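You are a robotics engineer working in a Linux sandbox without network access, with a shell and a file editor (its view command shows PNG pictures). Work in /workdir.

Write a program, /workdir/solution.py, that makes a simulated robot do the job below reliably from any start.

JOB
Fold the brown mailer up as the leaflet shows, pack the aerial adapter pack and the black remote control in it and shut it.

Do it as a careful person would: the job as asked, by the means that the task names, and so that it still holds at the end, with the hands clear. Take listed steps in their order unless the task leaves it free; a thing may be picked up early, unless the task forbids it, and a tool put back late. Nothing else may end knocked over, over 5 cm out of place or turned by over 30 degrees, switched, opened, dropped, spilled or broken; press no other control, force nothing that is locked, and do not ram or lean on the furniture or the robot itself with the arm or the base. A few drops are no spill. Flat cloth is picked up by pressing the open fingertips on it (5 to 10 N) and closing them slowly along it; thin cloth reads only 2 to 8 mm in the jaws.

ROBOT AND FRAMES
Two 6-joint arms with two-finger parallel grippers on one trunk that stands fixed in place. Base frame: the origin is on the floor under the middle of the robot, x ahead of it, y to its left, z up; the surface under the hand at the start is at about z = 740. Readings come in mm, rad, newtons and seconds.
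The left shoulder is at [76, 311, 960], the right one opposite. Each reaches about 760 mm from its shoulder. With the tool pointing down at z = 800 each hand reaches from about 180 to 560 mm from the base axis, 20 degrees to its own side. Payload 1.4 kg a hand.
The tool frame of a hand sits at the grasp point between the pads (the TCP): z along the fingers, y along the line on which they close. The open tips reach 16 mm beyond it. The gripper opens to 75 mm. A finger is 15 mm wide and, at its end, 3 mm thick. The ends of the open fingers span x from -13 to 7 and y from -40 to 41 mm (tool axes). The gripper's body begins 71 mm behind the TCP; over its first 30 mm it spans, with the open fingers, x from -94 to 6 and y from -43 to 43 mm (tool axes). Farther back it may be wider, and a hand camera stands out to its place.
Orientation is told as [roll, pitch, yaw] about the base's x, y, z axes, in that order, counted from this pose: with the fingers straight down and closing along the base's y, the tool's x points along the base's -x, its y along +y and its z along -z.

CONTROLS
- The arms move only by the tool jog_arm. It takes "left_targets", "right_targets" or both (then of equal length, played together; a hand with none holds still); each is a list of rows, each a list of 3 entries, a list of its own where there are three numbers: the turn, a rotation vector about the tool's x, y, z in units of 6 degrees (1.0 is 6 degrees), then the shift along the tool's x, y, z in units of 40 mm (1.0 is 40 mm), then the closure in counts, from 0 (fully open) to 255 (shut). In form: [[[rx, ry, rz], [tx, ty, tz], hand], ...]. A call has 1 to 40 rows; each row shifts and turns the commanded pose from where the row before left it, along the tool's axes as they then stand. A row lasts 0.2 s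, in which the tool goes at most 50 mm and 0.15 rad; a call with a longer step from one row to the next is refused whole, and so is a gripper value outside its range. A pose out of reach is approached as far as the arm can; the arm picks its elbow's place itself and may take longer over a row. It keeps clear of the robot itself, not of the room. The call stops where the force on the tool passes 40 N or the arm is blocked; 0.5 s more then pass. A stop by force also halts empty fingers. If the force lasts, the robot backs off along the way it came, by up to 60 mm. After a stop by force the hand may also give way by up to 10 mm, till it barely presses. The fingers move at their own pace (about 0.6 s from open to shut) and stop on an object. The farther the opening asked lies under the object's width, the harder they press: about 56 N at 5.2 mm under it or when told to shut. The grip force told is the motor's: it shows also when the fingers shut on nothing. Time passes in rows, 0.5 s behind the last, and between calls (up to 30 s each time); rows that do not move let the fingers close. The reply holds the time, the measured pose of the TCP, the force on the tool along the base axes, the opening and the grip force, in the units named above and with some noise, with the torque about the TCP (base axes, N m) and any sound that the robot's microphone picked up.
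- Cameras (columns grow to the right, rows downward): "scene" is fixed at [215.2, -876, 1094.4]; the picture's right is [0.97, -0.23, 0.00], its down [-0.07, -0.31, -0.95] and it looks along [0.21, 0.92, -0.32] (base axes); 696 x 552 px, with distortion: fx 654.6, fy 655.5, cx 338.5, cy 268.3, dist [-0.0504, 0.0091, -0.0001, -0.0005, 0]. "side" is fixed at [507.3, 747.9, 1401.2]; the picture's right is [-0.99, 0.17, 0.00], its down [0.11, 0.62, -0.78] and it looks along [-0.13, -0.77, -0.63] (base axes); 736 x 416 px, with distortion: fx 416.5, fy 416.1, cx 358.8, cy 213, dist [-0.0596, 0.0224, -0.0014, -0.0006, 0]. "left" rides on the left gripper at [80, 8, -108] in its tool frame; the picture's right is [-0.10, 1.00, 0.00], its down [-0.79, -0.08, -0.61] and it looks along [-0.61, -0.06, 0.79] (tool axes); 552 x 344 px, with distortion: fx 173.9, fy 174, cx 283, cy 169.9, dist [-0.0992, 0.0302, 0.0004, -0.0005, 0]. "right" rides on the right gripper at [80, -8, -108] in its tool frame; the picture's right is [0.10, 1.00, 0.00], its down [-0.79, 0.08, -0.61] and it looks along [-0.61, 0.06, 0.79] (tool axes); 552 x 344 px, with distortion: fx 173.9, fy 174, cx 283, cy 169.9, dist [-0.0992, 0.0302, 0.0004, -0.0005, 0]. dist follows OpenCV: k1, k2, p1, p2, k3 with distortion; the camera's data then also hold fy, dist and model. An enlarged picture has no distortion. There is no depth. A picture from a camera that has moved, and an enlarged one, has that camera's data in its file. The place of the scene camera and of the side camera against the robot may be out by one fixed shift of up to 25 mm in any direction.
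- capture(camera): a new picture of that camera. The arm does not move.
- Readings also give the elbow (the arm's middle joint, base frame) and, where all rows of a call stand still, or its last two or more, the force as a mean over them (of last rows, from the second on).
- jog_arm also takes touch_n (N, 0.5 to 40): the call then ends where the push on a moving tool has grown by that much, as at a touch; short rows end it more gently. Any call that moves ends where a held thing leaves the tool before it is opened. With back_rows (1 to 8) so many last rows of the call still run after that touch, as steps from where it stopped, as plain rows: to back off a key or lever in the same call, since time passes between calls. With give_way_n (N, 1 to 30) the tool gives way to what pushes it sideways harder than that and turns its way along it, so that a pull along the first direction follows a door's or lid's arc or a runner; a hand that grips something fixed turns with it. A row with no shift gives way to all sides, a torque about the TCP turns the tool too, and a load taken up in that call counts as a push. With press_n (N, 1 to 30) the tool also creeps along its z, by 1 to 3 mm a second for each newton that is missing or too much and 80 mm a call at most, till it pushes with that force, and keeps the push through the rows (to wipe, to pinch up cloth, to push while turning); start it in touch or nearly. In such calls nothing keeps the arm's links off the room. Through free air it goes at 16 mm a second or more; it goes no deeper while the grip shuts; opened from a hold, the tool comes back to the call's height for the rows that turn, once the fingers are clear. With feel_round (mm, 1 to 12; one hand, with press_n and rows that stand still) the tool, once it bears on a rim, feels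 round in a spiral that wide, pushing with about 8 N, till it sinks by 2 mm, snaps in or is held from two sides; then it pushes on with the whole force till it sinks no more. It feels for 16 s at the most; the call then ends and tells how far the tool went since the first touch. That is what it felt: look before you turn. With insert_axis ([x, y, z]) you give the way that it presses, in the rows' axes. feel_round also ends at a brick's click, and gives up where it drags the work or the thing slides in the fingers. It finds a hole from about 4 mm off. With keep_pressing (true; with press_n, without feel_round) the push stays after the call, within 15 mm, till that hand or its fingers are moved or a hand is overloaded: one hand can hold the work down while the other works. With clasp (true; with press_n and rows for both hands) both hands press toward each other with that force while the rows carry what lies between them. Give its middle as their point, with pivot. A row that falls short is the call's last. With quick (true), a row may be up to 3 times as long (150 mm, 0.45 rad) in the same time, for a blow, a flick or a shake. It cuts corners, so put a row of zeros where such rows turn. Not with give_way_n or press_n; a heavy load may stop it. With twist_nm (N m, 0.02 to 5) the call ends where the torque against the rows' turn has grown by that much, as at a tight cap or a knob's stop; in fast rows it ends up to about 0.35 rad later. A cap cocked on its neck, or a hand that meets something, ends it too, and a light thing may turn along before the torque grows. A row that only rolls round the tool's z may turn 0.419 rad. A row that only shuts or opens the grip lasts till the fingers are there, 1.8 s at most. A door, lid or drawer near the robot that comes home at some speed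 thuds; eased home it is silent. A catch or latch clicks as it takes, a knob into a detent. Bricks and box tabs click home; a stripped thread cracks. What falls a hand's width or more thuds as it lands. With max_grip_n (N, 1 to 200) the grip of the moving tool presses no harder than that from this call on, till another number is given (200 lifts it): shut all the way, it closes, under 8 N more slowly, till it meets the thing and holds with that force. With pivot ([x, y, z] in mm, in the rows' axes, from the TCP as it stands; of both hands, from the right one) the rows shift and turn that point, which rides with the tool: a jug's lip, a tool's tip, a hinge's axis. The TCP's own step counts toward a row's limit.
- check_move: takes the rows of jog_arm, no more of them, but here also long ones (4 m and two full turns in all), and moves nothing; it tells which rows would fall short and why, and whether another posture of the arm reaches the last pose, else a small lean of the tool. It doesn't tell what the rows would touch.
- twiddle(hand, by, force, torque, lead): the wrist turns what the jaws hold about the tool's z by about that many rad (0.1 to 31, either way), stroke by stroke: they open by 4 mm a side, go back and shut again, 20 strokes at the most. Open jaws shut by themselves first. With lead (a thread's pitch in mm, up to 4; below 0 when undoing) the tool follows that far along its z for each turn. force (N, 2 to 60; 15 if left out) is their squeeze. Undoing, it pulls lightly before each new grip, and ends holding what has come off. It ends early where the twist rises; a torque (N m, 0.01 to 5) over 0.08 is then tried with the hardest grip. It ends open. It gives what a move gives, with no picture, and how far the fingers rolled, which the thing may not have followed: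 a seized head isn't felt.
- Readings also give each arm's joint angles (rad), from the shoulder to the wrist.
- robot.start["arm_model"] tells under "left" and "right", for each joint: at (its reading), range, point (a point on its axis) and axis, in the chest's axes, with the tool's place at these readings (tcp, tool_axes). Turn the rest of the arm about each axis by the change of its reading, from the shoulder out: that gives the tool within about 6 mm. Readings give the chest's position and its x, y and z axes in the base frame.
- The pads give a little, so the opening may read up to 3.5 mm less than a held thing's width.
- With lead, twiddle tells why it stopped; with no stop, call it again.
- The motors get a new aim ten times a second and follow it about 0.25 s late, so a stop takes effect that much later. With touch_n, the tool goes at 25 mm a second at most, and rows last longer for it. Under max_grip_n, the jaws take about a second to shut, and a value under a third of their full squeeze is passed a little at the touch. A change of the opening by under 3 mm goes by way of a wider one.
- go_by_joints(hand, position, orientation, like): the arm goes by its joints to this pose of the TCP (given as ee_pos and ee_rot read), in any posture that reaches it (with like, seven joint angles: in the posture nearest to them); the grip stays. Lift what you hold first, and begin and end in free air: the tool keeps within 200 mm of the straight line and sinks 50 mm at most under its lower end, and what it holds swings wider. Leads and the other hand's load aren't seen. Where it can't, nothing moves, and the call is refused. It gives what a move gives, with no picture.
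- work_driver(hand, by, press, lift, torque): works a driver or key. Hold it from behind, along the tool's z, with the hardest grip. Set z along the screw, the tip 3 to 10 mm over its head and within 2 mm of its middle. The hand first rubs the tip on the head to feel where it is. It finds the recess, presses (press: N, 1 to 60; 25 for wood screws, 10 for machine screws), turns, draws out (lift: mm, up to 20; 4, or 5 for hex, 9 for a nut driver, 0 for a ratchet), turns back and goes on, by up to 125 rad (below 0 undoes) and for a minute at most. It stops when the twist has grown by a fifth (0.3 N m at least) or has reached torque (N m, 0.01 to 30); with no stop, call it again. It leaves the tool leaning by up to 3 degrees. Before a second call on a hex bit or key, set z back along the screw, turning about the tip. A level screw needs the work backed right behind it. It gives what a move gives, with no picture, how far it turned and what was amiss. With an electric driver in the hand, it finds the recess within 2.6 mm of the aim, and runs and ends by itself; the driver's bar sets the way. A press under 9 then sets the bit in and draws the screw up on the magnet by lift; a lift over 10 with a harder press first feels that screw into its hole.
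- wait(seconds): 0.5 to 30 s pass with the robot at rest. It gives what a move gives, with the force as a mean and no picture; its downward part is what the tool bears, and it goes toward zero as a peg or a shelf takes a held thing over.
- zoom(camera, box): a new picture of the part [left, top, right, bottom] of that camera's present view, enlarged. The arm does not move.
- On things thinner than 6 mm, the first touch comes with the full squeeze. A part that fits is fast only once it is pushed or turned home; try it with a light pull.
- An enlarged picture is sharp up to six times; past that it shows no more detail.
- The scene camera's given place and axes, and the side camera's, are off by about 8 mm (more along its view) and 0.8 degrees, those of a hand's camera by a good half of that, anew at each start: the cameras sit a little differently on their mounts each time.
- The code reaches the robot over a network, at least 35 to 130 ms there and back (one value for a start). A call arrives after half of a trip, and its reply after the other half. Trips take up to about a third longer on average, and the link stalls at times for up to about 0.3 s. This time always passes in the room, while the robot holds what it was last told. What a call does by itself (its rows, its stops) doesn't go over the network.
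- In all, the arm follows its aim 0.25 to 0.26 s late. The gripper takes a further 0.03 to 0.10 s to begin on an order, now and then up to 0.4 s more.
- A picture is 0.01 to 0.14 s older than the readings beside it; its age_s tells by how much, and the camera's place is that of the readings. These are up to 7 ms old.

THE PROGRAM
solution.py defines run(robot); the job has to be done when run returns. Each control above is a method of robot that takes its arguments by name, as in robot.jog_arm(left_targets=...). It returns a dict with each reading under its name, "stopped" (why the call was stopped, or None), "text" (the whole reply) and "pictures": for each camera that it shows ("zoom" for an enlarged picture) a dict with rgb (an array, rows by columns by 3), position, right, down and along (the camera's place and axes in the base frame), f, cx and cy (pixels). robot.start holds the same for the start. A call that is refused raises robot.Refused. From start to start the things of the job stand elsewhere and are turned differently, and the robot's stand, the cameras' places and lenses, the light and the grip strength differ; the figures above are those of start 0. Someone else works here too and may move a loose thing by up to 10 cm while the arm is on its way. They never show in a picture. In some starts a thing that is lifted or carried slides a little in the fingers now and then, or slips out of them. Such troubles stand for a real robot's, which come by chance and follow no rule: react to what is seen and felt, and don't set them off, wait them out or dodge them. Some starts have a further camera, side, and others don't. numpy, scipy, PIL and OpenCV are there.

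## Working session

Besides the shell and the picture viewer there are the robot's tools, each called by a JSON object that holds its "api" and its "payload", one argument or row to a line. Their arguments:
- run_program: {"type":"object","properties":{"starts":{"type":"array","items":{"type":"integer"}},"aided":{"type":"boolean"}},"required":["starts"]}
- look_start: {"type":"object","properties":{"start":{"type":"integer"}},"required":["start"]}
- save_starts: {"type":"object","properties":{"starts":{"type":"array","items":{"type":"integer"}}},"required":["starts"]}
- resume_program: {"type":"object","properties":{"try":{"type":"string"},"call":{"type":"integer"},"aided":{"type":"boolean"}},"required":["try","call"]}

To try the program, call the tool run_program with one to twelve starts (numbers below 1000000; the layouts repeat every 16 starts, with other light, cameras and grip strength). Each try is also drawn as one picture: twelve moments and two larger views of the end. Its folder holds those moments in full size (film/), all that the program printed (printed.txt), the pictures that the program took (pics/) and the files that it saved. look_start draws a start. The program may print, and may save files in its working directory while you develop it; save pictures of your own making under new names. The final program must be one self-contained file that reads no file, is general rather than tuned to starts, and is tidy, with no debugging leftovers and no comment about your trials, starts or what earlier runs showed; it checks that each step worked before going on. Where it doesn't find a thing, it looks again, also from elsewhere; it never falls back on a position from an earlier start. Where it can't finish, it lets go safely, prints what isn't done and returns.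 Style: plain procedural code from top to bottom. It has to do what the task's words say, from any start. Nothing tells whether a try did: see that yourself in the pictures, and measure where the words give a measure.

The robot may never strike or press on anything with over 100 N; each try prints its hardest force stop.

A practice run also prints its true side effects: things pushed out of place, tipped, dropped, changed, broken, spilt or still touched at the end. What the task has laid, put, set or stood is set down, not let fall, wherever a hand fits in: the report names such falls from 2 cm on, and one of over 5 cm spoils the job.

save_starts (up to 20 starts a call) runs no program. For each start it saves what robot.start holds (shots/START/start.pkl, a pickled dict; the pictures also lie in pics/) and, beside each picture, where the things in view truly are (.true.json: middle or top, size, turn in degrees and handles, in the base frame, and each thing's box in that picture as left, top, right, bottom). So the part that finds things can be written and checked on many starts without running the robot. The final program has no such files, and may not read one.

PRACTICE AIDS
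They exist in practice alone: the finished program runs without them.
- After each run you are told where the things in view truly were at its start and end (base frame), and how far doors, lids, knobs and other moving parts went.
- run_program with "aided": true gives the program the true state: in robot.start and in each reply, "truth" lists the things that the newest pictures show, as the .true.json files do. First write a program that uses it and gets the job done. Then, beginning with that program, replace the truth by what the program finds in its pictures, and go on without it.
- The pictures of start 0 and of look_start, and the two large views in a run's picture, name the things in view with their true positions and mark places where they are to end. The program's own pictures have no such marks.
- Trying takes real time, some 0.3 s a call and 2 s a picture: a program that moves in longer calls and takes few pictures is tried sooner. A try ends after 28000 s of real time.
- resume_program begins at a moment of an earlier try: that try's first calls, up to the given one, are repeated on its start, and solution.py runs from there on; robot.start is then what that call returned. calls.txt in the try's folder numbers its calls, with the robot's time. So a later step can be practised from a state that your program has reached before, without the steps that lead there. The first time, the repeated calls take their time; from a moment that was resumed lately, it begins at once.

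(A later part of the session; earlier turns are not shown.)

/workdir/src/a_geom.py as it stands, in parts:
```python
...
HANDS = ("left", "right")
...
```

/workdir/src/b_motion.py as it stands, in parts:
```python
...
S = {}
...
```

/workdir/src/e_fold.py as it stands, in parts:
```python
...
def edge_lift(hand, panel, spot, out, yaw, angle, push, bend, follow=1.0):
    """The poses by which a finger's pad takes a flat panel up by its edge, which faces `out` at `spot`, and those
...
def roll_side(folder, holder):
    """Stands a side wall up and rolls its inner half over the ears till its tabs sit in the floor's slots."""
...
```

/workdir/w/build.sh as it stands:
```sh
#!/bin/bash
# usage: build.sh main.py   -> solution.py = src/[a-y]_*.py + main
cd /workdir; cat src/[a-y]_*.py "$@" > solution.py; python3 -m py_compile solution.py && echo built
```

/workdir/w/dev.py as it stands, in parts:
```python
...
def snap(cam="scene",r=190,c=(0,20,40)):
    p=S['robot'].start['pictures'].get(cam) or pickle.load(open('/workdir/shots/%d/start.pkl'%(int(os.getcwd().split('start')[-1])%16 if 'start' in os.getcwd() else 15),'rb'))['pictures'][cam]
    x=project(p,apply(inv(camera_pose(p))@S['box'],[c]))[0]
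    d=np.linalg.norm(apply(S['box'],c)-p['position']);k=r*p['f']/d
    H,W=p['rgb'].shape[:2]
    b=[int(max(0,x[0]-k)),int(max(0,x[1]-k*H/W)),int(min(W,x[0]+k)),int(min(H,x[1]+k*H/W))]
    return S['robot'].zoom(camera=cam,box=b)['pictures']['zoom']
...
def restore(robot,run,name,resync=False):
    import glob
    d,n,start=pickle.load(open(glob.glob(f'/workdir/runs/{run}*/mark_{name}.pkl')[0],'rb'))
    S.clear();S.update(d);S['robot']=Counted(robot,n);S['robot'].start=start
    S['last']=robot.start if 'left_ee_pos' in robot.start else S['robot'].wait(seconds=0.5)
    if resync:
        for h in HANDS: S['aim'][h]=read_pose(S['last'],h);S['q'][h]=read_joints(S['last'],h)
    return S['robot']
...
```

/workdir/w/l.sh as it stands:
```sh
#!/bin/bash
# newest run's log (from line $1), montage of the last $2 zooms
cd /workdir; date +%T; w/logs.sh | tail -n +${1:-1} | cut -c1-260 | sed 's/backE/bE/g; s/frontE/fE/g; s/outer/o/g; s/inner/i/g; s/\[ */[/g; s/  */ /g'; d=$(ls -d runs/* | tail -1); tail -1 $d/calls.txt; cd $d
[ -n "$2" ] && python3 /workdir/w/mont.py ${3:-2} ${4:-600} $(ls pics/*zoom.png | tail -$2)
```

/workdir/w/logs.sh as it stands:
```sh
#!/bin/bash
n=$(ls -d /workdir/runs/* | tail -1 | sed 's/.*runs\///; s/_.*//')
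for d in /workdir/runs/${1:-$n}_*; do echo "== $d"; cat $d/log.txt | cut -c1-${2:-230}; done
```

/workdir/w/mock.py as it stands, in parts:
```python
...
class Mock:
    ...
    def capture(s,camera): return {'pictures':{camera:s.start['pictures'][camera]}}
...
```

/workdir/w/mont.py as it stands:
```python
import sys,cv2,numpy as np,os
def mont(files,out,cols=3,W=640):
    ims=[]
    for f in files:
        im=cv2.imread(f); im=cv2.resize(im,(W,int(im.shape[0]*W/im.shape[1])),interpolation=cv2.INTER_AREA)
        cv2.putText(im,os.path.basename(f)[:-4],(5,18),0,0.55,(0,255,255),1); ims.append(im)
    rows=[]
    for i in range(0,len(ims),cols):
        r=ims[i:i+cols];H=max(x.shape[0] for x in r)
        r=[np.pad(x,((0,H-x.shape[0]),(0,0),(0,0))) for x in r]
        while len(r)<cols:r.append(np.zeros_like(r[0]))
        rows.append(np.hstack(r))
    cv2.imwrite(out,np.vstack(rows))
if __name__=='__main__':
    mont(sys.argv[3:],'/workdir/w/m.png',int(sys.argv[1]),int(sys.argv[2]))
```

```bash
cd /workdir && ls && cat w/e14.py && cat src/e_fold.py
```

```text
__pycache__
pics
runs
shots
solution.py
src
start0
w
def main(robot):
    robot=restore(robot,'020','sv',True);S['flip']=1;S['angles']={}
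    L,R=HANDS
    S['box']=S['box']@frame(rot_z(1))
    robot.capture(camera='side')
    fold_back_wall(L,R);mark('back')
    robot.capture(camera='side')
    fold_front_wall(R,L);mark('front');relocate()
    turn_lid_away(R,385);robot.capture(camera='side');S['last']=robot.wait(seconds=0.5);relocate();mark('turned')
    fold_ears(R,L,False);S['flip']=-1;fold_ears(L,R,True);relocate();mark('ears');S['flip']=1
    roll_side(R,L);snap(r=130,c=(60,0,40));snap('side',r=130,c=(60,0,40))

# ---------------------------------------------------------------- folding
# Places and directions are in the mailer's frame here, mirrored in u while S["flip"] is -1.


def tip(p, yaw, lean, toward, opening=0, pitch=0):
    """The tool's pose with its fingertips at p; with an opening, the one that lies away from `toward`.
    A pitch turns it about the line of the jaws, so that the fin rises."""
    if S["flip"] < 0:
        p, yaw, toward = (-p[0], p[1], p[2]), 180 - yaw, 180 - toward
    R = tool((0, 0, 0), yaw, lean, toward)[:3, :3] @ rot((0, -np.radians(pitch), 0))
    return S["box"] @ frame(R, p - R @ vec(0, -np.sign(R[:, 1] @ rot_z(toward)[:, 0]) * opening / 2, 16))


def pushing(hand, T, force):
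    return pressing(hand, T, S["box"][:3, :3] @ (vec(S["flip"], 1, 1) * force))


def pinned(hand, u, v, yaw, lean, toward, force=(0, 0, -9)):
    """The poses by which a shut hand comes down on the card and holds it."""
    T = tip((u, v, CARD + 2), yaw, lean, toward)
    return [frame(p=(0, 0, 25)) @ T, T, pushing(hand, T, force)]


def on_flap(hinge, out, r, angle, off=0.0):
    """The point r from a crease, `off` behind the flap that lay toward `out` and is turned up by `angle`."""
    a, d = np.radians(angle), rot_z(out)[:, 0]
    return vec(*hinge, CARD / 2) + d * (r * np.cos(a) + off * np.sin(a)) + vec(0, 0, r * np.sin(a) - off * np.cos(a))


def edge_lift(hand, panel, spot, out, yaw, angle, push, bend, follow=1.0):
    """The poses by which a finger's pad takes a flat panel up by its edge, which faces `out` at `spot`, and those
    by which it lets go. It pushes against the edge with `push` N; `bend` N across the panel make its crease give."""
    n = rot_z(out)[:, 0]

    def turned(a):
        return turn_about(vec(*PANELS[panel][1], CARD / 2), vec(*PANELS[panel][2], 0), np.radians(a))

    def at(a, off, up=0.0):
        return tip(apply(turned(a), vec(*spot, CARD / 2 + up) + off * n), yaw, 5 - a * follow, out + 180, 62)

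    def bearing(a, inward, up):
        return pushing(hand, at(a, -1), turned(a)[:3, :3] @ (vec(0, 0, up) - inward * n))
    path = [at(0, 14, 18), at(0, 12, -8), at(0, -10, -8), bearing(0, push / 2, -6), bearing(0, push, -6)]
    path += [bearing(angle * t, push, min(bend + 2, 20 * t)) for t in (0.03, 0.08, 0.15, 0.25, 0.4, 0.6, 0.8, 1.0)]
    return path, [at(angle - 3, 8), at(angle - 8, 25)]


def bend_wall(hand, s, u, first):
    """Pushes the back wall (s = 1) or the front wall (s = -1) over so far that it springs back to upright."""
    def push(a, newtons):
        r, lean = np.interp(a, (60, 130), (46, 51)), np.interp(a, (20, 60, 90, 135, 175), (62, 72, 68, 50, 36))
        along = on_flap((0, 0), 90 * s, 0, np.interp(a, (100, 130, 155), (100, 150, 176)), -newtons) - (0, 0, CARD / 2)
        return pushing(hand, tip(on_flap((u, 56.5 * s), 90 * s, r, a, 4), 0, lean, -90 * s), along)
    path = [push(a, np.interp(a, (128, 146, 168), (3.5, 14, 26))) for a in np.linspace(first, 168, 14)]
    must(move({hand: path}, mm=12, rest=15)); note("over")
    must(move({hand: [push(a, 0) for a in range(150, 69, -16)] + [tip((u, 135 * s, 60), 0, 60, -90 * s)]}, mm=18))


def fold_back_wall(folder, holder):
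    lift, leave = edge_lift(folder, "lid", (-98, 216.3), 110, 20, 29, 11, 2)
    hold = pinned(holder, -52, 95, 0, 48, 90, (-1, 3, -24))
    must(move({holder: [frame(p=(0, 0, 30)) @ hold[0]], folder: [frame(p=(0, 0, 30)) @ lift[0]]}, opening={holder: 0, folder: 62}))
    must(move({holder: hold}, mm=20))
    must(move({folder: lift[:5]}, mm=10)); note("push")
    must(move({folder: lift[5:]}, mm=8)); note("up")
    must(move({folder: leave + [tip((-60, 310, 90), 0, 10, -90)]}, mm=25))
    away, hold = hold[1::-1], pinned(holder, -15, -26, 0, 58, 90, (0, 1, -22))
    must(move({holder: away + hold, folder: [tip((0, 320, 70), 0, 30, -90), tip((0, 320, 40), 0, 55, -90), tip((0, 305, 10), 0, 55, -90)]},
              mm=20, opening={folder: 0}))
    note("held")
    under = [(272, 10, 55), (252, 36, 72), (212, 74, 82), (172, 60, 82), (152, 48, 82), (140, 68, 80), (120, 88, 80), (100, 60, 78)]
    must(move({folder: [tip((0, v, w), 0, lean, -90) for v, w, lean in under]}, mm=15)); note("under")
    bend_wall(folder, 1, 0, 60)
    must(move({holder: hold[1::-1] + [tip((0, -100, 80), 0, 50, 90)]}, mm=25))
    note("back")
    S["angles"].update({"back": 84, "back ear+": -35, "back ear-": -35})


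def fold_front_wall(folder, holder):
    def tilting(a, v=70):
        return tip(apply(turn_about(vec(0, 56.5, 0), vec(-1, 0, 0), np.radians(a)), (0, v, 205)), 0, 35, 0)
    over = [tip((0, 200, 150), 0, 30, -90)] + [tip((0, v, w), 0, 35, 0) for v, w in ((160, 250), (20, 250), (20, 205))]
    must(move({holder: over, folder: [tip((35, -170, 60), 0, 55, 90)]}, opening={holder: 0, folder: 0})); note("over")
    must(move({holder: [tilting(a) for a in (0, 12, 24)]}, mm=12)); note("tilt")
    must(move({folder: [tip((35, -150, 14), 0, 60, 90), tip((35, -100, 12), 0, 60, 90)]}, mm=15))
    must(move({holder: [tilting(12), tilting(0), tilting(0, 10)]}, mm=15)); relocate()
    hold = pinned(holder, -50, 22, -10, 16, 30, (0, -1, -25))
    must(move({holder: [frame(p=(0, 0, 60)) @ hold[0]] + hold}, mm=15)); note("held")
    bend_wall(folder, -1, 35, 25)
    note("front")
    S["angles"].update({"front": 85, "front ear+": -25, "front ear-": -25})
    over = [tip((-40, 5, 90), 0, 15, 0)] + [tip((0, v, w), 0, 35, 0) for v, w in ((-5, 190), (0, 260), (180, 260))]
    must(move({holder: hold[1::-1] + over + [own_side(holder, 330, 300, 960)], folder: [tip((35, -170, 70), 0, 55, 90)]}, mm=30))
    note("away")


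def carry(hand, goal, fin):
    """Slides the mailer to `goal` by its front wall."""
    grip = tip((0, -56.5, 33), fin, 0, 0)
    must(move({hand: [tip((0, -110, 110), fin, 0, 0), tip((0, -56.5, 85), fin, 0, 0)]}, opening={hand: 55})); note("above")
    must(move({hand: [grip]}, mm=20))
    must(move({hand: [grip]}, opening={hand: 0})); note("pinch")
    held = inv(S["box"]) @ where(hand)
    path = [frame(p=(0, 0, 2)) @ blend(S["box"], goal, t) @ inv(S["box"]) @ grip for t in np.linspace(0, 1, 6)]
    must(move({hand: path}, mm=20, rad=0.07))
    B = where(hand) @ inv(held)
    S["box"] = flat_at(*B[:2, 3], yaw_of(B)); note("carried")
    must(move({hand: [path[-1]]}, opening={hand: 45}))
    must(move({hand: [tip((0, -56.5, 85), fin, 0, 0)]}, mm=25)); note("up")


def turn_lid_away(hand, x):
    s = S["flip"]
    carry(hand, flat_at(x, -50 * s, -90 + 35 * s), 0)
    must(move({hand: [own_side(hand, 300, 210, 860, yaw) for yaw in (-40, 40, 120)]})); note("rolled")
    carry(hand, flat_at(x, 0, -90), 180)
    must(move({hand: [own_side(hand, 310, 150, 860, 90), own_side(hand, 340, 220, 880)]}))
    note("turned")


def hold_floor(holder, folder, ready, opening, force):
    """The holder presses the floor down while the folder gets ready. Returns the holder's way out."""
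    hold = pinned(holder, -34, -28, 90, 15, 40, (0, 0, -force))
    path = [tip((-60, -30, 120), 90, 15, 40)] + hold
    must(move({holder: path, folder: ready}, mm=25, opening={holder: 0, folder: opening})); note("held")
    return path[2::-1] + [tip((-190, -45, 125), 70, 15, 20)]


def fold_ears(folder, holder, straighten):
    """Folds both ears on the folder's side in, nearly flat against their walls."""
    away = hold_floor(holder, folder, [tip((200, 30, 110), 20, 43, 190)], 0, 15)
    for s, towards in ((1, (190, 188, 160, 132)), (-1, (170, 170, 183, 202))):
        def at(e, r=38, off=7, w=25):
            u, v = rot_z(-e)[:2, :2] @ (r, off)
            return tip((90 + u, s * (56.5 + v), w), 20, 43, np.interp(e, (-40, 0, 90, 165), towards))
        must(move({folder: [at(-20, 90, 20, 45), at(-40, 55, 20)]}, mm=25))
        must(move({folder: [at(e) for e in range(-40, 211, 25)]}, mm=14, rest=4)); note("flat")
        must(move({folder: [at(e) for e in (170, 140, 110, 80)] + [at(70, 50, 50, 40)]}, mm=18)); note("ear")
        S["angles"][("back" if s > 0 else "front") + " ear" + "+-"[S["flip"] < 0]] = 88
    if straighten:
        front = [tip(p, 30, 43, 168) for p in ((130, -95, 45), (70, -90, 45), (70, -54, 45))]
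        must(move({folder: front + front[1::-1]}, mm=15)); note("front up")
        back = [tip(p, 150, 55, 182) for p in ((190, -20, 130), (175, 135, 125), (118, 135, 125), (118, 35, 130))]
        must(move({folder: back[:3]}, mm=30))
        must(move({folder: back[3:]}, mm=12)); note("pushed")
        must(move({folder: [tip((118, 95, 128), 150, 55, 182), tip((180, 95, 128), 150, 55, 182)]}, mm=15)); note("back up")
    must(move({holder: away, folder: [tip((200, -20, 130), 70, 30, 180)]}, mm=25)); note("ears")


def roll_side(folder, holder):
    """Stands a side wall up and rolls its inner half over the ears till its tabs sit in the floor's slots."""
    lift, leave = edge_lift(folder, "inner+", (225, -32), 0, 90, 55, 7, 2, 0.25)
    away = hold_floor(holder, folder, [frame(p=(0, 0, 70)) @ lift[0], lift[0]], 62, 22)
    must(move({folder: lift[:5]}, mm=10)); note("push")
    must(move({folder: lift[5:]}, mm=8)); note("lifted")

    def at(u, w, lean, opening=0):
        return tip((u, -32, w), 90, lean, 180, opening, 10)
    must(move({folder: leave + [at(250, 75, 10, 62)]}, mm=25)); note("left")
    arc = [at(93.3 + 78 * np.cos(a), 1.5 + 78 * np.sin(a), 60) for a in np.radians(np.arange(12, 93, 10))]
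    must(move({folder: [at(265, 45, 45), at(250, 12, 55), at(185, 12, 55)]}, mm=20, opening={folder: 0})); note("under")
    must(move({folder: arc}, mm=12)); note("stands")
    for u, w, lean, opening in ((130, 22, 60, 75), (94, 24, 60, 75), (93, 28, 45, 72), (93, 28, 30, 64), (93, 26, 15, 52), (93, 22, 0, 40), (93, 20, 0, 24), (90, 22, 0, 0)):
        must(move({folder: [at(u, w, lean, opening)]}, mm=12, opening={folder: opening})); note(f"roll {u} {lean} {opening}")
    snap(r=130, c=(60, 0, 40)); mark("squeezed")
    must(move({folder: [at(90, 28, 0)]}, opening={folder: 45})); note("open")
    must(move({folder: [at(90, 95, 0), at(190, 110, 10)], holder: away}, mm=25)); note("rolled")
```

{"api": "resume_program", "payload": {
  "try": "018_start15",
  "call": 52,
  "aided": true
}}

```text
start 15: the program ran to its end; ended at 312 s after 76 calls; force stops 0; side effects: none; picture: runs/049_start15/film.png
truly, at the start (base frame, mm): brown mailer middle [297.0, -20.0, 741.0], turned -88.0 degrees; aerial adapter pack middle [283.0, -416.0, 750.0], turned 65.0 degrees; brown mailer inside top [301.0, -20.0, 743.0], turned -88.0 degrees; black remote control middle [354.0, 287.0, 749.0], turned -84.0 degrees; brown mailer right inner wall middle [306.0, -214.0, 741.0], turned to 0.0 degrees (shut 90.0, open 0.0); brown mailer right wall top middle [304.0, -179.0, 741.0], turned to 0.0 degrees (shut 90.0, open 0.0); brown mailer right outer wall middle [303.0, -145.0, 741.0], turned to -0.0 degrees (shut 90.0, open 0.0); brown mailer left outer wall middle [292.0, 105.0, 741.0], turned to -0.0 degrees (shut 90.0, open 0.0); brown mailer left wall top middle [290.0, 140.0, 741.0], turned to 0.0 degrees (shut 90.0, open 0.0); brown mailer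 right back ear middle [389.0, -131.0, 741.0], turned to 0.0 degrees (shut 90.0, open 0.0); brown mailer left back ear middle [379.0, 99.0, 741.0], turned to 0.0 degrees (shut 90.0, open 0.0); brown mailer left inner wall middle [289.0, 174.0, 741.0], turned to 0.0 degrees (shut 90.0, open 0.0); brown mailer right front ear middle [216.0, -138.0, 741.0], turned to -0.0 degrees (shut 90.0, open 0.0); brown mailer left front ear middle [206.0, 91.0, 741.0], turned to -0.0 degrees (shut 90.0, open 0.0); brown mailer back wall middle [385.0, -16.0, 741.0], turned to -0.0 degrees (shut 90.0, open 0.0); brown mailer left lid wing middle [467.0, 93.0, 741.0], turned to 0.0 degrees (shut 90.0, open 0.0)
truly, at the end (base frame, mm): brown mailer middle [392.0, 2.0, 741.0], turned -88.0 degrees; aerial adapter pack middle [283.0, -416.0, 750.0], turned 65.0 degrees; brown mailer inside top [396.0, 2.0, 743.0], turned -88.0 degrees; black remote control middle [354.0, 287.0, 749.0], turned -84.0 degrees; brown mailer right inner wall middle [395.0, -117.0, 818.0], turned to 67.5 degrees (shut 90.0, open 0.0); brown mailer right wall top middle [396.0, -135.0, 791.0], turned to 14.5 degrees (shut 90.0, open 0.0); brown mailer right outer wall middle [395.0, -113.0, 765.0], turned to 47.7 degrees (shut 90.0, open 0.0); brown mailer right front ear middle [363.0, -87.0, 772.0], turned to 92.9 degrees (shut 90.0, open 0.0); brown mailer left inner wall middle [387.0, 196.0, 742.0], turned to -0.0 degrees (shut 90.0, open 0.0); brown mailer left wall top middle [388.0, 162.0, 742.0], turned to -0.0 degrees (shut 90.0, open 0.0); brown mailer left front ear middle [358.0, 90.0, 772.0], turned to 92.9 degrees (shut 90.0, open 0.0); brown mailer right back ear middle [436.0, -88.0,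 777.0], turned to 86.6 degrees (shut 90.0, open 0.0); brown mailer right lid wing middle [487.0, -101.0, 854.0], turned to 8.2 degrees (shut 90.0, open 0.0); brown mailer left outer wall middle [389.0, 127.0, 742.0], turned to 0.1 degrees (shut 90.0, open 0.0); brown mailer left lid wing middle [481.0, 109.0, 855.0], turned to 9.6 degrees (shut 90.0, open 0.0); brown mailer left back ear middle [431.0, 92.0, 777.0], turned to 92.8 degrees (shut 90.0, open 0.0)
truly, parts that move: brown mailer right inner wall turns from 90 (shut) to 0 (open) degrees: 0 at the start, 0 to 120.5 on the way, 67.5 at the end; brown mailer right wall top turns from 90 (shut) to 0 (open) degrees: 0 at the start, 0 to 34.6 on the way, 14.5 at the end; brown mailer right outer wall turns from 90 (shut) to 0 (open) degrees: -0 at the start, -0 to 90.5 on the way, 47.7 at the end; brown mailer left outer wall turns from 90 (shut) to 0 (open) degrees: -0 at the start, -0 to 0.7 on the way, 0.1 at the end; brown mailer left wall top turns from 90 (shut) to 0 (open) degrees: 0 at the start, 0 to 0 on the way, -0 at the end; brown mailer right back ear turns from 90 (shut) to 0 (open) degrees: 0 at the start, -76.3 to 172 on the way, 86.6 at the end; brown mailer left back ear turns from 90 (shut) to 0 (open) degrees: 0 at the start, -76.3 to 172 on the way, 92.8 at the end; brown mailer left inner wall turns from 90 (shut) to 0 (open) degrees: 0 at the start, 0 to 0 on the way, -0 at the end
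```

```bash
cd /workdir && w/l.sh 1 3
```

```text
23:57:09
== /workdir/runs/049_start15
push t=95 L[-83 183 3]F[-2 10 3]w63 R[-54 88 -3]F[1 -3 25]w0 off0,0,-0,z1,t0 
up t=98 L[-83 169 43]F[-7 13 4]w63 off0,0,-0,z1,t0 lid=33 wing-=8
held t=107 L[2 305 13]F[0 0 2]w0 R[-12 -30 -1]F[-1 0 24]w0 off0,0,-0,z0,t0 lid=8 wing-=1
under t=112 L[7 107 67]F[-2 4 2]w0 off0,0,-0,z0,t0 back=46 lid=21
over t=122 L[-5 16 9]F[2 4 28]w0 off0,0,-0,z0,t0 back=161 bE+=-76 bE-=-76 lid=-23
back t=128 L[-1 132 59]F[0 0 0]w0 R[0 -97 81]F[0 1 1]w0 off0,0,-0,z0,t0 back=93 bE+=-41 bE-=-41 lid=-4
MARK back call 33
over t=133 L[0 17 206]F[3 -4 2]w0 R[38 -169 64]F[-1 1 0]w0 off0,0,-0,z0,t0 
tilt t=136 L[0 149 183]F[2 -2 1]w0 off-1,9,-1,z15,t8 back=75 bE+=-37 bE-=-36
held t=147 L[-53 19 2]F[0 0 29]w0 R[42 -113 9]F[0 0 -2]w0 off0,0,0,z0,t0 back=87 front=13
over t=155 R[36 -24 5]F[2 -4 28]w0 off2,6,4,z0,t0 front=160 fE+=-74 fE-=-74
front t=159 R[36 -133 61]F[1 0 0]w0 off2,6,4,z0,t0 front=89 fE+=-37 fE-=-37
away t=166 L[-129 356 208]F[1 -1 2]w0 R[36 -167 71]F[0 0 0]w0 off2,6,4,z0,t0 
MARK front call 42
above t=169 R[0 -57 90]F[-2 -1 0]w54 off0,0,-0,z0,t0 
pinch t=171 R[4 -55 39]F[0 -1 1]w2 off0,0,-0,z1,t0 
carried t=175 R[4 -56 39]F[1 3 1]w2 off2,2,1,z1,t0 back=84
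up t=177 R[1 -56 84]F[0 0 -2]w46 off2,1,1,z0,t0 front=87
rolled t=183 R[82 -165 105]F[0 1 0]w46 off2,1,1,z0,t0 
above t=185 R[0 -53 86]F[0 -3 0]w54 off2,1,1,z0,t0 
pinch t=187 R[2 -53 35]F[0 1 0]w2 off1,4,1,z1,t0 front=89
carried t=190 R[2 -53 38]F[3 -2 1]w2 off4,5,1,z2,t1 front=87
up t=193 R[0 -53 85]F[0 0 0]w45 off4,5,1,z0,t0 
turned t=197 R[222 -47 123]F[1 -3 -1]w45 off4,5,1,z0,t0 
MARK turned call 58
held t=202 L[-38 -32 3]F[-1 1 20]w0 R[199 32 114]F[0 0 0]w0 off0,0,0,z0,t0 
flat t=211 R[52 50 18]F[0 -4 0]w0 off0,0,0,z0,t0 back=80 bE+=172
ear t=213 R[152 29 43]F[0 -1 0]w0 off0,0,0,z0,t0 bE+=94
flat t=222 R[52 -54 27]F[1 3 -1]w0 off0,0,0,z0,t0 front=80 fE+=172
ear t=224 R[153 -25 41]F[0 0 0]w0 off0,0,0,z0,t0 fE+=93
ears t=229 L[-188 -44 124]F[0 1 0]w0 R[199 -20 131]F[1 0 0]w0 off0,0,0,z0,t0 
held t=234 L[-198 31 112]F[0 -1 0]w0 R[42 -29 2]F[-1 0 18]w0 off0,0,0,z0,t0 
flat t=242 L[-53 57 19]F[0 -2 1]w0 off0,0,0,z0,t0 back=59 bE-=172
ear t=245 L[-153 27 39]F[0 0 0]w0 off0,0,0,z0,t0 back=70 bE-=93
flat t=253 L[-52 -59 23]F[-1 2 1]w0 off0,1,0,z0,t0 front=63 fE-=172
ear t=256 L[-154 -27 40]F[0 0 -2]w0 off0,1,0,z0,t0 front=72 fE-=93
front up t=261 L[-128 -93 44]F[0 -1 0]w0 off0,1,0,z0,t0 front=90
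pushed t=269 L[-117 51 132]F[0 4 0]w0 off0,0,0,z0,t0 back=89 lid=-7 wing-=26
back up t=271 L[-179 95 130]F[0 -2 0]w0 off0,0,0,z0,t0 wing-=10
ears t=277 L[-198 -20 129]F[1 0 0]w0 R[188 -42 128]F[-1 2 0]w0 off0,0,0,z0,t0 
MARK ears call 78
held t=281 L[-41 -32 1]F[-2 1 25]w0 R[207 -26 28]F[0 0 0]w62 off0,0,0,z0,t0 
push t=283 R[190 -29 3]F[7 2 3]w63 off0,0,0,z0,t0 
lifted t=286 R[146 -23 50]F[3 0 2]w62 off-1,1,0,z0,t0 back=73 i+=59 top+=16 wing+=8
left t=288 R[217 -30 82]F[1 0 -1]w62 off-1,1,0,z0,t0 i+=30 top+=4
under t=291 R[184 -29 14]F[2 1 0]w0 off-1,1,0,z0,t0 i+=33 o+=2
stands t=295 R[90 -28 83]F[1 0 2]w0 off-1,1,0,z0,t0 i+=38 o+=84 top+=8
roll 130 60 75 t=296 R[107 -30 63]F[0 -1 2]w75 off-1,1,0,z0,t0 i+=51 o+=71 top+=11
roll 94 60 75 t=298 R[75 -28 62]F[2 2 -1]w74 off-1,1,0,z0,t0 i+=46 o+=90
roll 93 45 72 t=299 R[67 -28 57]F[1 0 1]w74 off-1,1,0,z0,t0 i+=61 top+=15
roll 93 30 64 t=300 R[64 -28 49]F[2 -2 2]w67 off-1,1,0,z0,t0 i+=82
roll 93 15 52 t=302 R[66 -28 40]F[2 -2 1]w52 off-1,1,0,z0,t0 i+=104
roll 93 0 40 t=304 R[72 -27 32]F[3 -1 3]w39 off-1,1,0,z0,t0 bE+=90 i+=120 top+=20
roll 93 0 24 t=305 R[78 -26 32]F[3 -3 8]w28 off-1,1,0,z0,t0 top+=28
roll 90 0 0 t=306 R[81 -25 33]F[-2 2 3]w24 off-1,1,0,z0,t0 top+=34
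MARK squeezed call 93
open t=307 R[77 -25 35]F[-2 2 1]w45 off-1,1,0,z0,t0 i+=112 top+=27
rolled t=312 L[-191 -44 126]F[1 2 1]w0 R[191 -31 110]F[-1 1 1]w44 off-1,1,1,z0,t0 bE+=87 i+=68 o+=48 top+=14
MARK end call 97
128 311.9 s zoom
```

View /workdir/w/m.png

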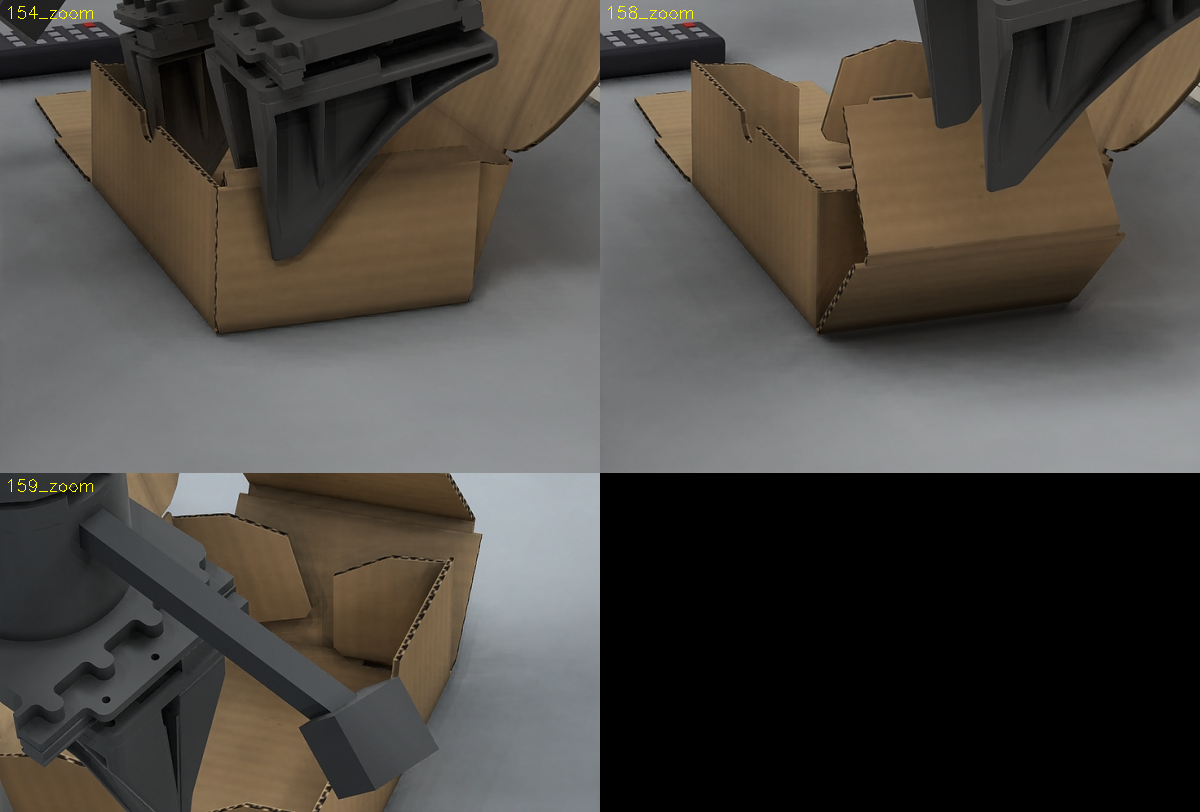

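```bash
cd /workdir && cat w/dev.py && cat src/b_motion.py && sed -n 105,112p runs/049_start15/calls.txt
```

```text
# ---- dev helpers
import pickle, time, os
np.set_printoptions(precision=1, suppress=True, linewidth=200)
SHORT={'front wall':'front','back wall':'back','lid':'lid','tuck flap':'tuck'}
for a_,b_ in (('right','+'),('left','-')):
    SHORT.update({a_+' front ear':'front ear'+b_,a_+' back ear':'back ear'+b_,a_+' outer wall':'outer'+b_,a_+' wall top':'top'+b_,a_+' inner wall':'inner'+b_,a_+' lid wing':'wing'+b_})
def t_angles(r=None):
    r=r or S['last']
    return {SHORT[t['name'][13:]]:t['now'] for t in r.get('truth',[]) if 'now' in t}
def t_box(r=None):
    r=r or S['last']
    for t in r.get('truth',[]):
        if t['name']=='brown mailer': return frame(rot_z(t['yaw']),[t['centre'][0],t['centre'][1],740]),t
    return None,None
def snap(cam="scene",r=190,c=(0,20,40)):
    p=S['robot'].start['pictures'].get(cam) or pickle.load(open('/workdir/shots/%d/start.pkl'%(int(os.getcwd().split('start')[-1])%16 if 'start' in os.getcwd() else 15),'rb'))['pictures'][cam]
    x=project(p,apply(inv(camera_pose(p))@S['box'],[c]))[0]
    d=np.linalg.norm(apply(S['box'],c)-p['position']);k=r*p['f']/d
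    H,W=p['rgb'].shape[:2]
    b=[int(max(0,x[0]-k)),int(max(0,x[1]-k*H/W)),int(min(W,x[0]+k)),int(min(H,x[1]+k*H/W))]
    return S['robot'].zoom(camera=cam,box=b)['pictures']['zoom']
class Counted:
    def __init__(s,robot,n=0): s.r=robot;s.n=n;s.start=robot.start;s.Refused=robot.Refused
    def __getattr__(s,k):
        def f(**a):
            s.n+=1
            return getattr(s.r,k)(**a)
        return f
def mark(name):
    pickle.dump(({k:v for k,v in S.items() if k!='robot'},S['robot'].n,S['robot'].start),open(f'mark_{name}.pkl','wb'))
    say(f'MARK {name} call {S["robot"].n}')
def restore(robot,run,name,resync=False):
    import glob
    d,n,start=pickle.load(open(glob.glob(f'/workdir/runs/{run}*/mark_{name}.pkl')[0],'rb'))
    S.clear();S.update(d);S['robot']=Counted(robot,n);S['robot'].start=start
    S['last']=robot.start if 'left_ee_pos' in robot.start else S['robot'].wait(seconds=0.5)
    if resync:
        for h in HANDS: S['aim'][h]=read_pose(S['last'],h);S['q'][h]=read_joints(S['last'],h)
    return S['robot']
LOG=[]
PREV={}
def note(t,want=None):
    r=S['last'];B=S['box'];o=f"{t} t={r['time_s']:.0f}"
    if r['stopped']:o+=' STOP '+str(r['stopped'])[:90]
    for k,v in r.items():
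        if 'out of reach' in k or 'sound' in k or 'hear' in k: o+=f' [{k[:25]}: {v}]'
    for h in HANDS:
        w=inv(B)@where(h)
        if h in PREV and gap(PREV[h],where(h))[0]<2.5 and abs(PREV[h+'w']-r[h+'_width'])<1: continue
        PREV[h]=where(h);PREV[h+'w']=r[h+'_width']
        o+=f" {h[0].upper()}{np.round(apply(w,(0,0,16))).astype(int)}F{np.round(np.array(r[h+'_wrist_force'])@B[:3,:3]).astype(int)}w{r[h+'_width']:.0f}".replace('  ',' ').replace('[ ','[')
    b,t=t_box()
    if t:
        D=inv(B)@b
        o+=f" off{D[0,3]:.0f},{D[1,3]:.0f},{yaw_of(D):.0f},z{t['centre'][2]-741:.0f},t{t.get('tilt')} "+' '.join(f"{k.replace(' ear','E')}={v:.0f}" for k,v in sorted(t_angles().items()) if abs(v-PREV.get(k,0))>1.5);PREV.update({k:v for k,v in t_angles().items() if abs(v-PREV.get(k,0))>1.5})
    if want is not None: D=inv(want)@B;o+=f" vs wanted {D[0,3]:.0f},{D[1,3]:.0f},{yaw_of(D):.0f}"
    say(o)
def say(*a):
    with open('log.txt','a') as f: print(*a,file=f)
def run(robot):
    import traceback
    try: main(robot)
    except Exception as e:
        say(traceback.format_exc()[-700:])
        try: note('fail');snap()
        except Exception: pass
    S['log']=[]
    mark('end')
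def close_up(hand,P,k=40):
    """zoom of the hand's camera on the base-frame point P"""
    if 'cam' not in S: S['cam']={}
    if hand not in S['cam']: S['cam'][hand]={a:b for a,b in look(hand).items() if a in('f','fy','cx','cy','dist','mount')}
    p=dict(S['cam'][hand],hand=hand,q=read_joints(S['last'],hand));x=project(p,apply(inv(camera_at(p,S['error'][hand])),[P]))[0]
    return S['robot'].zoom(camera=hand,box=[int(max(0,x[0]-k)),int(max(0,x[1]-k*.62)),int(min(552,x[0]+k)),int(min(344,x[1]+k*.62))])
def relocate():
    if not hasattr(S['robot'],'n'): return
    b,t=t_box()
    if t is not None: S['box']=b
def brief(t,names,hand=None):
    r=S['last'];B=S['box'];a=t_angles();o=t+' '+' '.join(f"{n}={a.get(n,np.nan):.0f}" for n in names)
    if r['stopped']:o+=' STOP '+str(r['stopped'])[:60]
    for k,v in r.items():
        if 'out of reach' in k or 'sound' in k or 'hear' in k: o+=f' [{k[:25]}: {v}]'
    for h in ([hand] if hand else HANDS):
        o+=f" {h[0].upper()}{np.round(apply(inv(B)@where(h),(0,0,16))).astype(int)}F{np.round(np.array(r[h+'_wrist_force'])@B[:3,:3]).astype(int)}w{r[h+'_width']:.0f}"
    b,t=t_box()
    if t: D=inv(B)@b;o+=f" off{D[0,3]:.0f},{D[1,3]:.0f},{yaw_of(D):.0f},t{t.get('tilt')}"
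    say(o)

# ---------------------------------------------------------------- moving
# Poses are true ones unless they are called aims: an aim is what the arm has to be told, and would read.


class Trouble(Exception):
    """A step did not work and the job cannot go on."""


S = {}


def begin(robot):
    S.clear()
    S.update(angles={}, sightings=[], places=[], robot=robot, last=robot.start, aim={}, grip={}, chain={}, error={}, usual={}, q={})
    for hand in HANDS:
        S["chain"][hand] = arm_chain(robot.start, hand)
        S["aim"][hand] = read_pose(robot.start, hand)
        S["q"][hand] = read_joints(robot.start, hand)
        S["grip"][hand] = 0
        S["error"][hand] = np.zeros(15)
        S["usual"][hand] = inverse(S["chain"][hand], own_side(hand, 350, 150, 800), S["q"][hand])[0]


def true_pose(hand, q, e):
    """The tool's pose at the joint readings q. The errors e: joints, camera mount, the arm's stand."""
    return frame(p=e[12:15]) @ forward(S["chain"][hand], q + e[:6])[0]


def where(hand):
    q = read_joints(S["last"], hand)
    return true_pose(hand, q, S["error"][hand]) @ inv(forward(S["chain"][hand], q)[0]) @ read_pose(S["last"], hand)


def aimed(hand):
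    q = inverse(S["chain"][hand], S["aim"][hand], S["q"][hand], limited=False)[0]
    return true_pose(hand, q, S["error"][hand])


def joints_for(hand, T, q):
    e = S["error"][hand]
    goal = frame(p=-e[12:15]) @ T
    q, miss = inverse(S["chain"][hand], goal, q + e[:6], limited=False)
    q = q - e[:6]
    low, high = S["chain"][hand]["range"].T
    return q, miss + 200 * np.abs(q - np.clip(q, low, high)).max()


def aims_for(hand, poses):
    q, out = S["q"][hand], []
    for T in poses:
        q, miss = joints_for(hand, T, q)
        if miss > 3:
            raise Trouble(f"the {hand} hand does not reach {np.round(T[:3, 3])}")
        out.append(forward(S["chain"][hand], q)[0])
    return out


STIFFNESS = vec(70, 70, 56, 9.2, 9.5, 9.2) * 1000


def pressing(hand, T, force):
    """The pose to ask of the soft arm so that it stands at T with its fingertips exerting this force (N)."""
    q = joints_for(hand, T, S["q"][hand])[0]
    P, points, axes = forward(S["chain"][hand], q)
    torque = np.cross(axes, apply(P, (0, 0, 16)) - points) @ np.asarray(force, float)
    return true_pose(hand, q + torque / STIFFNESS, S["error"][hand])


def counts(opening):
    return int(np.clip(round(255 * (1 - opening / 75.0)), 0, 255))


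def row_between(A, B, grip):
    D = inv(A) @ B
    return [(rotvec(D[:3, :3]) / np.radians(6)).tolist(), (D[:3, 3] / 40).tolist(), int(grip)]


def send(aims, grips=None, **options):
    """Plays lists of aims (one a row) on one hand or both. Returns why it ended early, or None."""
    n = max(len(a) for a in aims.values())
    for first in range(0, n, 40):
        rows = {}
        for hand, poses in aims.items():
            rows[hand + "_targets"] = []
            for i in range(first, min(n, first + 40)):
                to = poses[min(i, len(poses) - 1)]
                if grips and hand in grips:
                    S["grip"][hand] = grips[hand][min(i, len(grips[hand]) - 1)]
                rows[hand + "_targets"].append(row_between(S["aim"][hand], to, S["grip"][hand]))
                S["aim"][hand] = to
        reply = S["last"] = S["robot"].jog_arm(**rows, **options)
        why = reply["stopped"]
        S.setdefault("log", []).append(({h: list(a[first:first + 40]) for h, a in aims.items()}, {k: v for k, v in reply.items() if k not in ("truth", "pictures")}))
        for hand in HANDS:
            S["q"][hand] = read_joints(reply, hand)
            short = [v for k, v in reply.items() if k.startswith(hand + " hand out of reach")]
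            if reply["stopped"] or short:
                S["aim"][hand] = read_pose(reply, hand)
                why = why or short[0]
        if why:
            return why
    return None


def pieces(A, B, mm, rad):
    d, a = gap(A, B)
    return max(1, int(np.ceil(max(d / mm, a / rad))))


def move(paths, mm=40.0, rad=0.13, opening=None, rest=0, **options):
    """Takes hands through lists of poses on straight lines, at `mm` a row, in step with each other.
    An opening is one number, or one for each pose."""
    at = {hand: aimed(hand) for hand in paths}
    poses, grips = {hand: [] for hand in paths}, {hand: [] for hand in opening or {}}
    for i in range(max(len(p) for p in paths.values())):
        to = {hand: p[min(i, len(p) - 1)] for hand, p in paths.items()}
        n = max(pieces(at[hand], to[hand], mm, rad) for hand in paths)
        for hand in paths:
            poses[hand] += [blend(at[hand], to[hand], (j + 1) / n) for j in range(n)]
        for hand in grips:
            grips[hand] += n * [counts(opening[hand] if np.isscalar(opening[hand]) else opening[hand][i])]
        at = to
    return send({hand: aims_for(hand, poses[hand] + rest * poses[hand][-1:]) for hand in paths}, grips, **options)


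def tool(p, yaw=0.0, lean=0.0, toward=0.0):
    """A tool pose: fin toward `yaw`, the fingers leaning by `lean` so that they point toward `toward`."""
    t = np.radians(toward)
    return frame(rot(np.radians(lean) * vec(np.sin(t), -np.cos(t), 0)) @ rot_z(yaw) @ DOWN, p)


def own_side(hand, x, out, z, yaw=0.0, lean=0.0, toward=90.0):
    """A pose on the hand's own side; its angles count from straight ahead toward the other hand."""
    s = SIDE[hand]
    return tool((x, s * out, z), -s * yaw, lean, -s * toward)
105 260.9 s jog_arm
106 266.4 s jog_arm
107 268.8 s jog_arm
108 271.4 s jog_arm
109 276.8 s jog_arm
110 280.6 s jog_arm
111 283.2 s jog_arm
112 286.2 s jog_arm
```

```bash
cd /workdir && python3 - <<'E'
s=open('src/e_fold.py').read()
s=s.replace("push, bend, follow=1.0):","push, bend, follow=1.0, pitch=0):")
s=s.replace("yaw, 5 - a * follow, out + 180, 62)","yaw, 5 - a * follow, out + 180, 62, pitch)")
s=s.replace('edge_lift(folder, "inner+", (225, -32), 0, 90, 55, 7, 2, 0.25)','edge_lift(folder, "inner+", (225, -40), 0, 90, 50, 7, 2, 0.1, 12)')
open('src/e_fold.py','w').write(s)
E
cat > w/e15.py <<'E'
def main(robot):
    robot=restore(robot,'049','ears');S['flip']=1
    L,R=HANDS
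    robot.capture(camera='side')
    roll_side(R,L);snap(r=130,c=(60,0,40));snap('side',r=130,c=(60,0,40))
E
w/build.sh w/dev.py w/e15.py
```

```text
built
```

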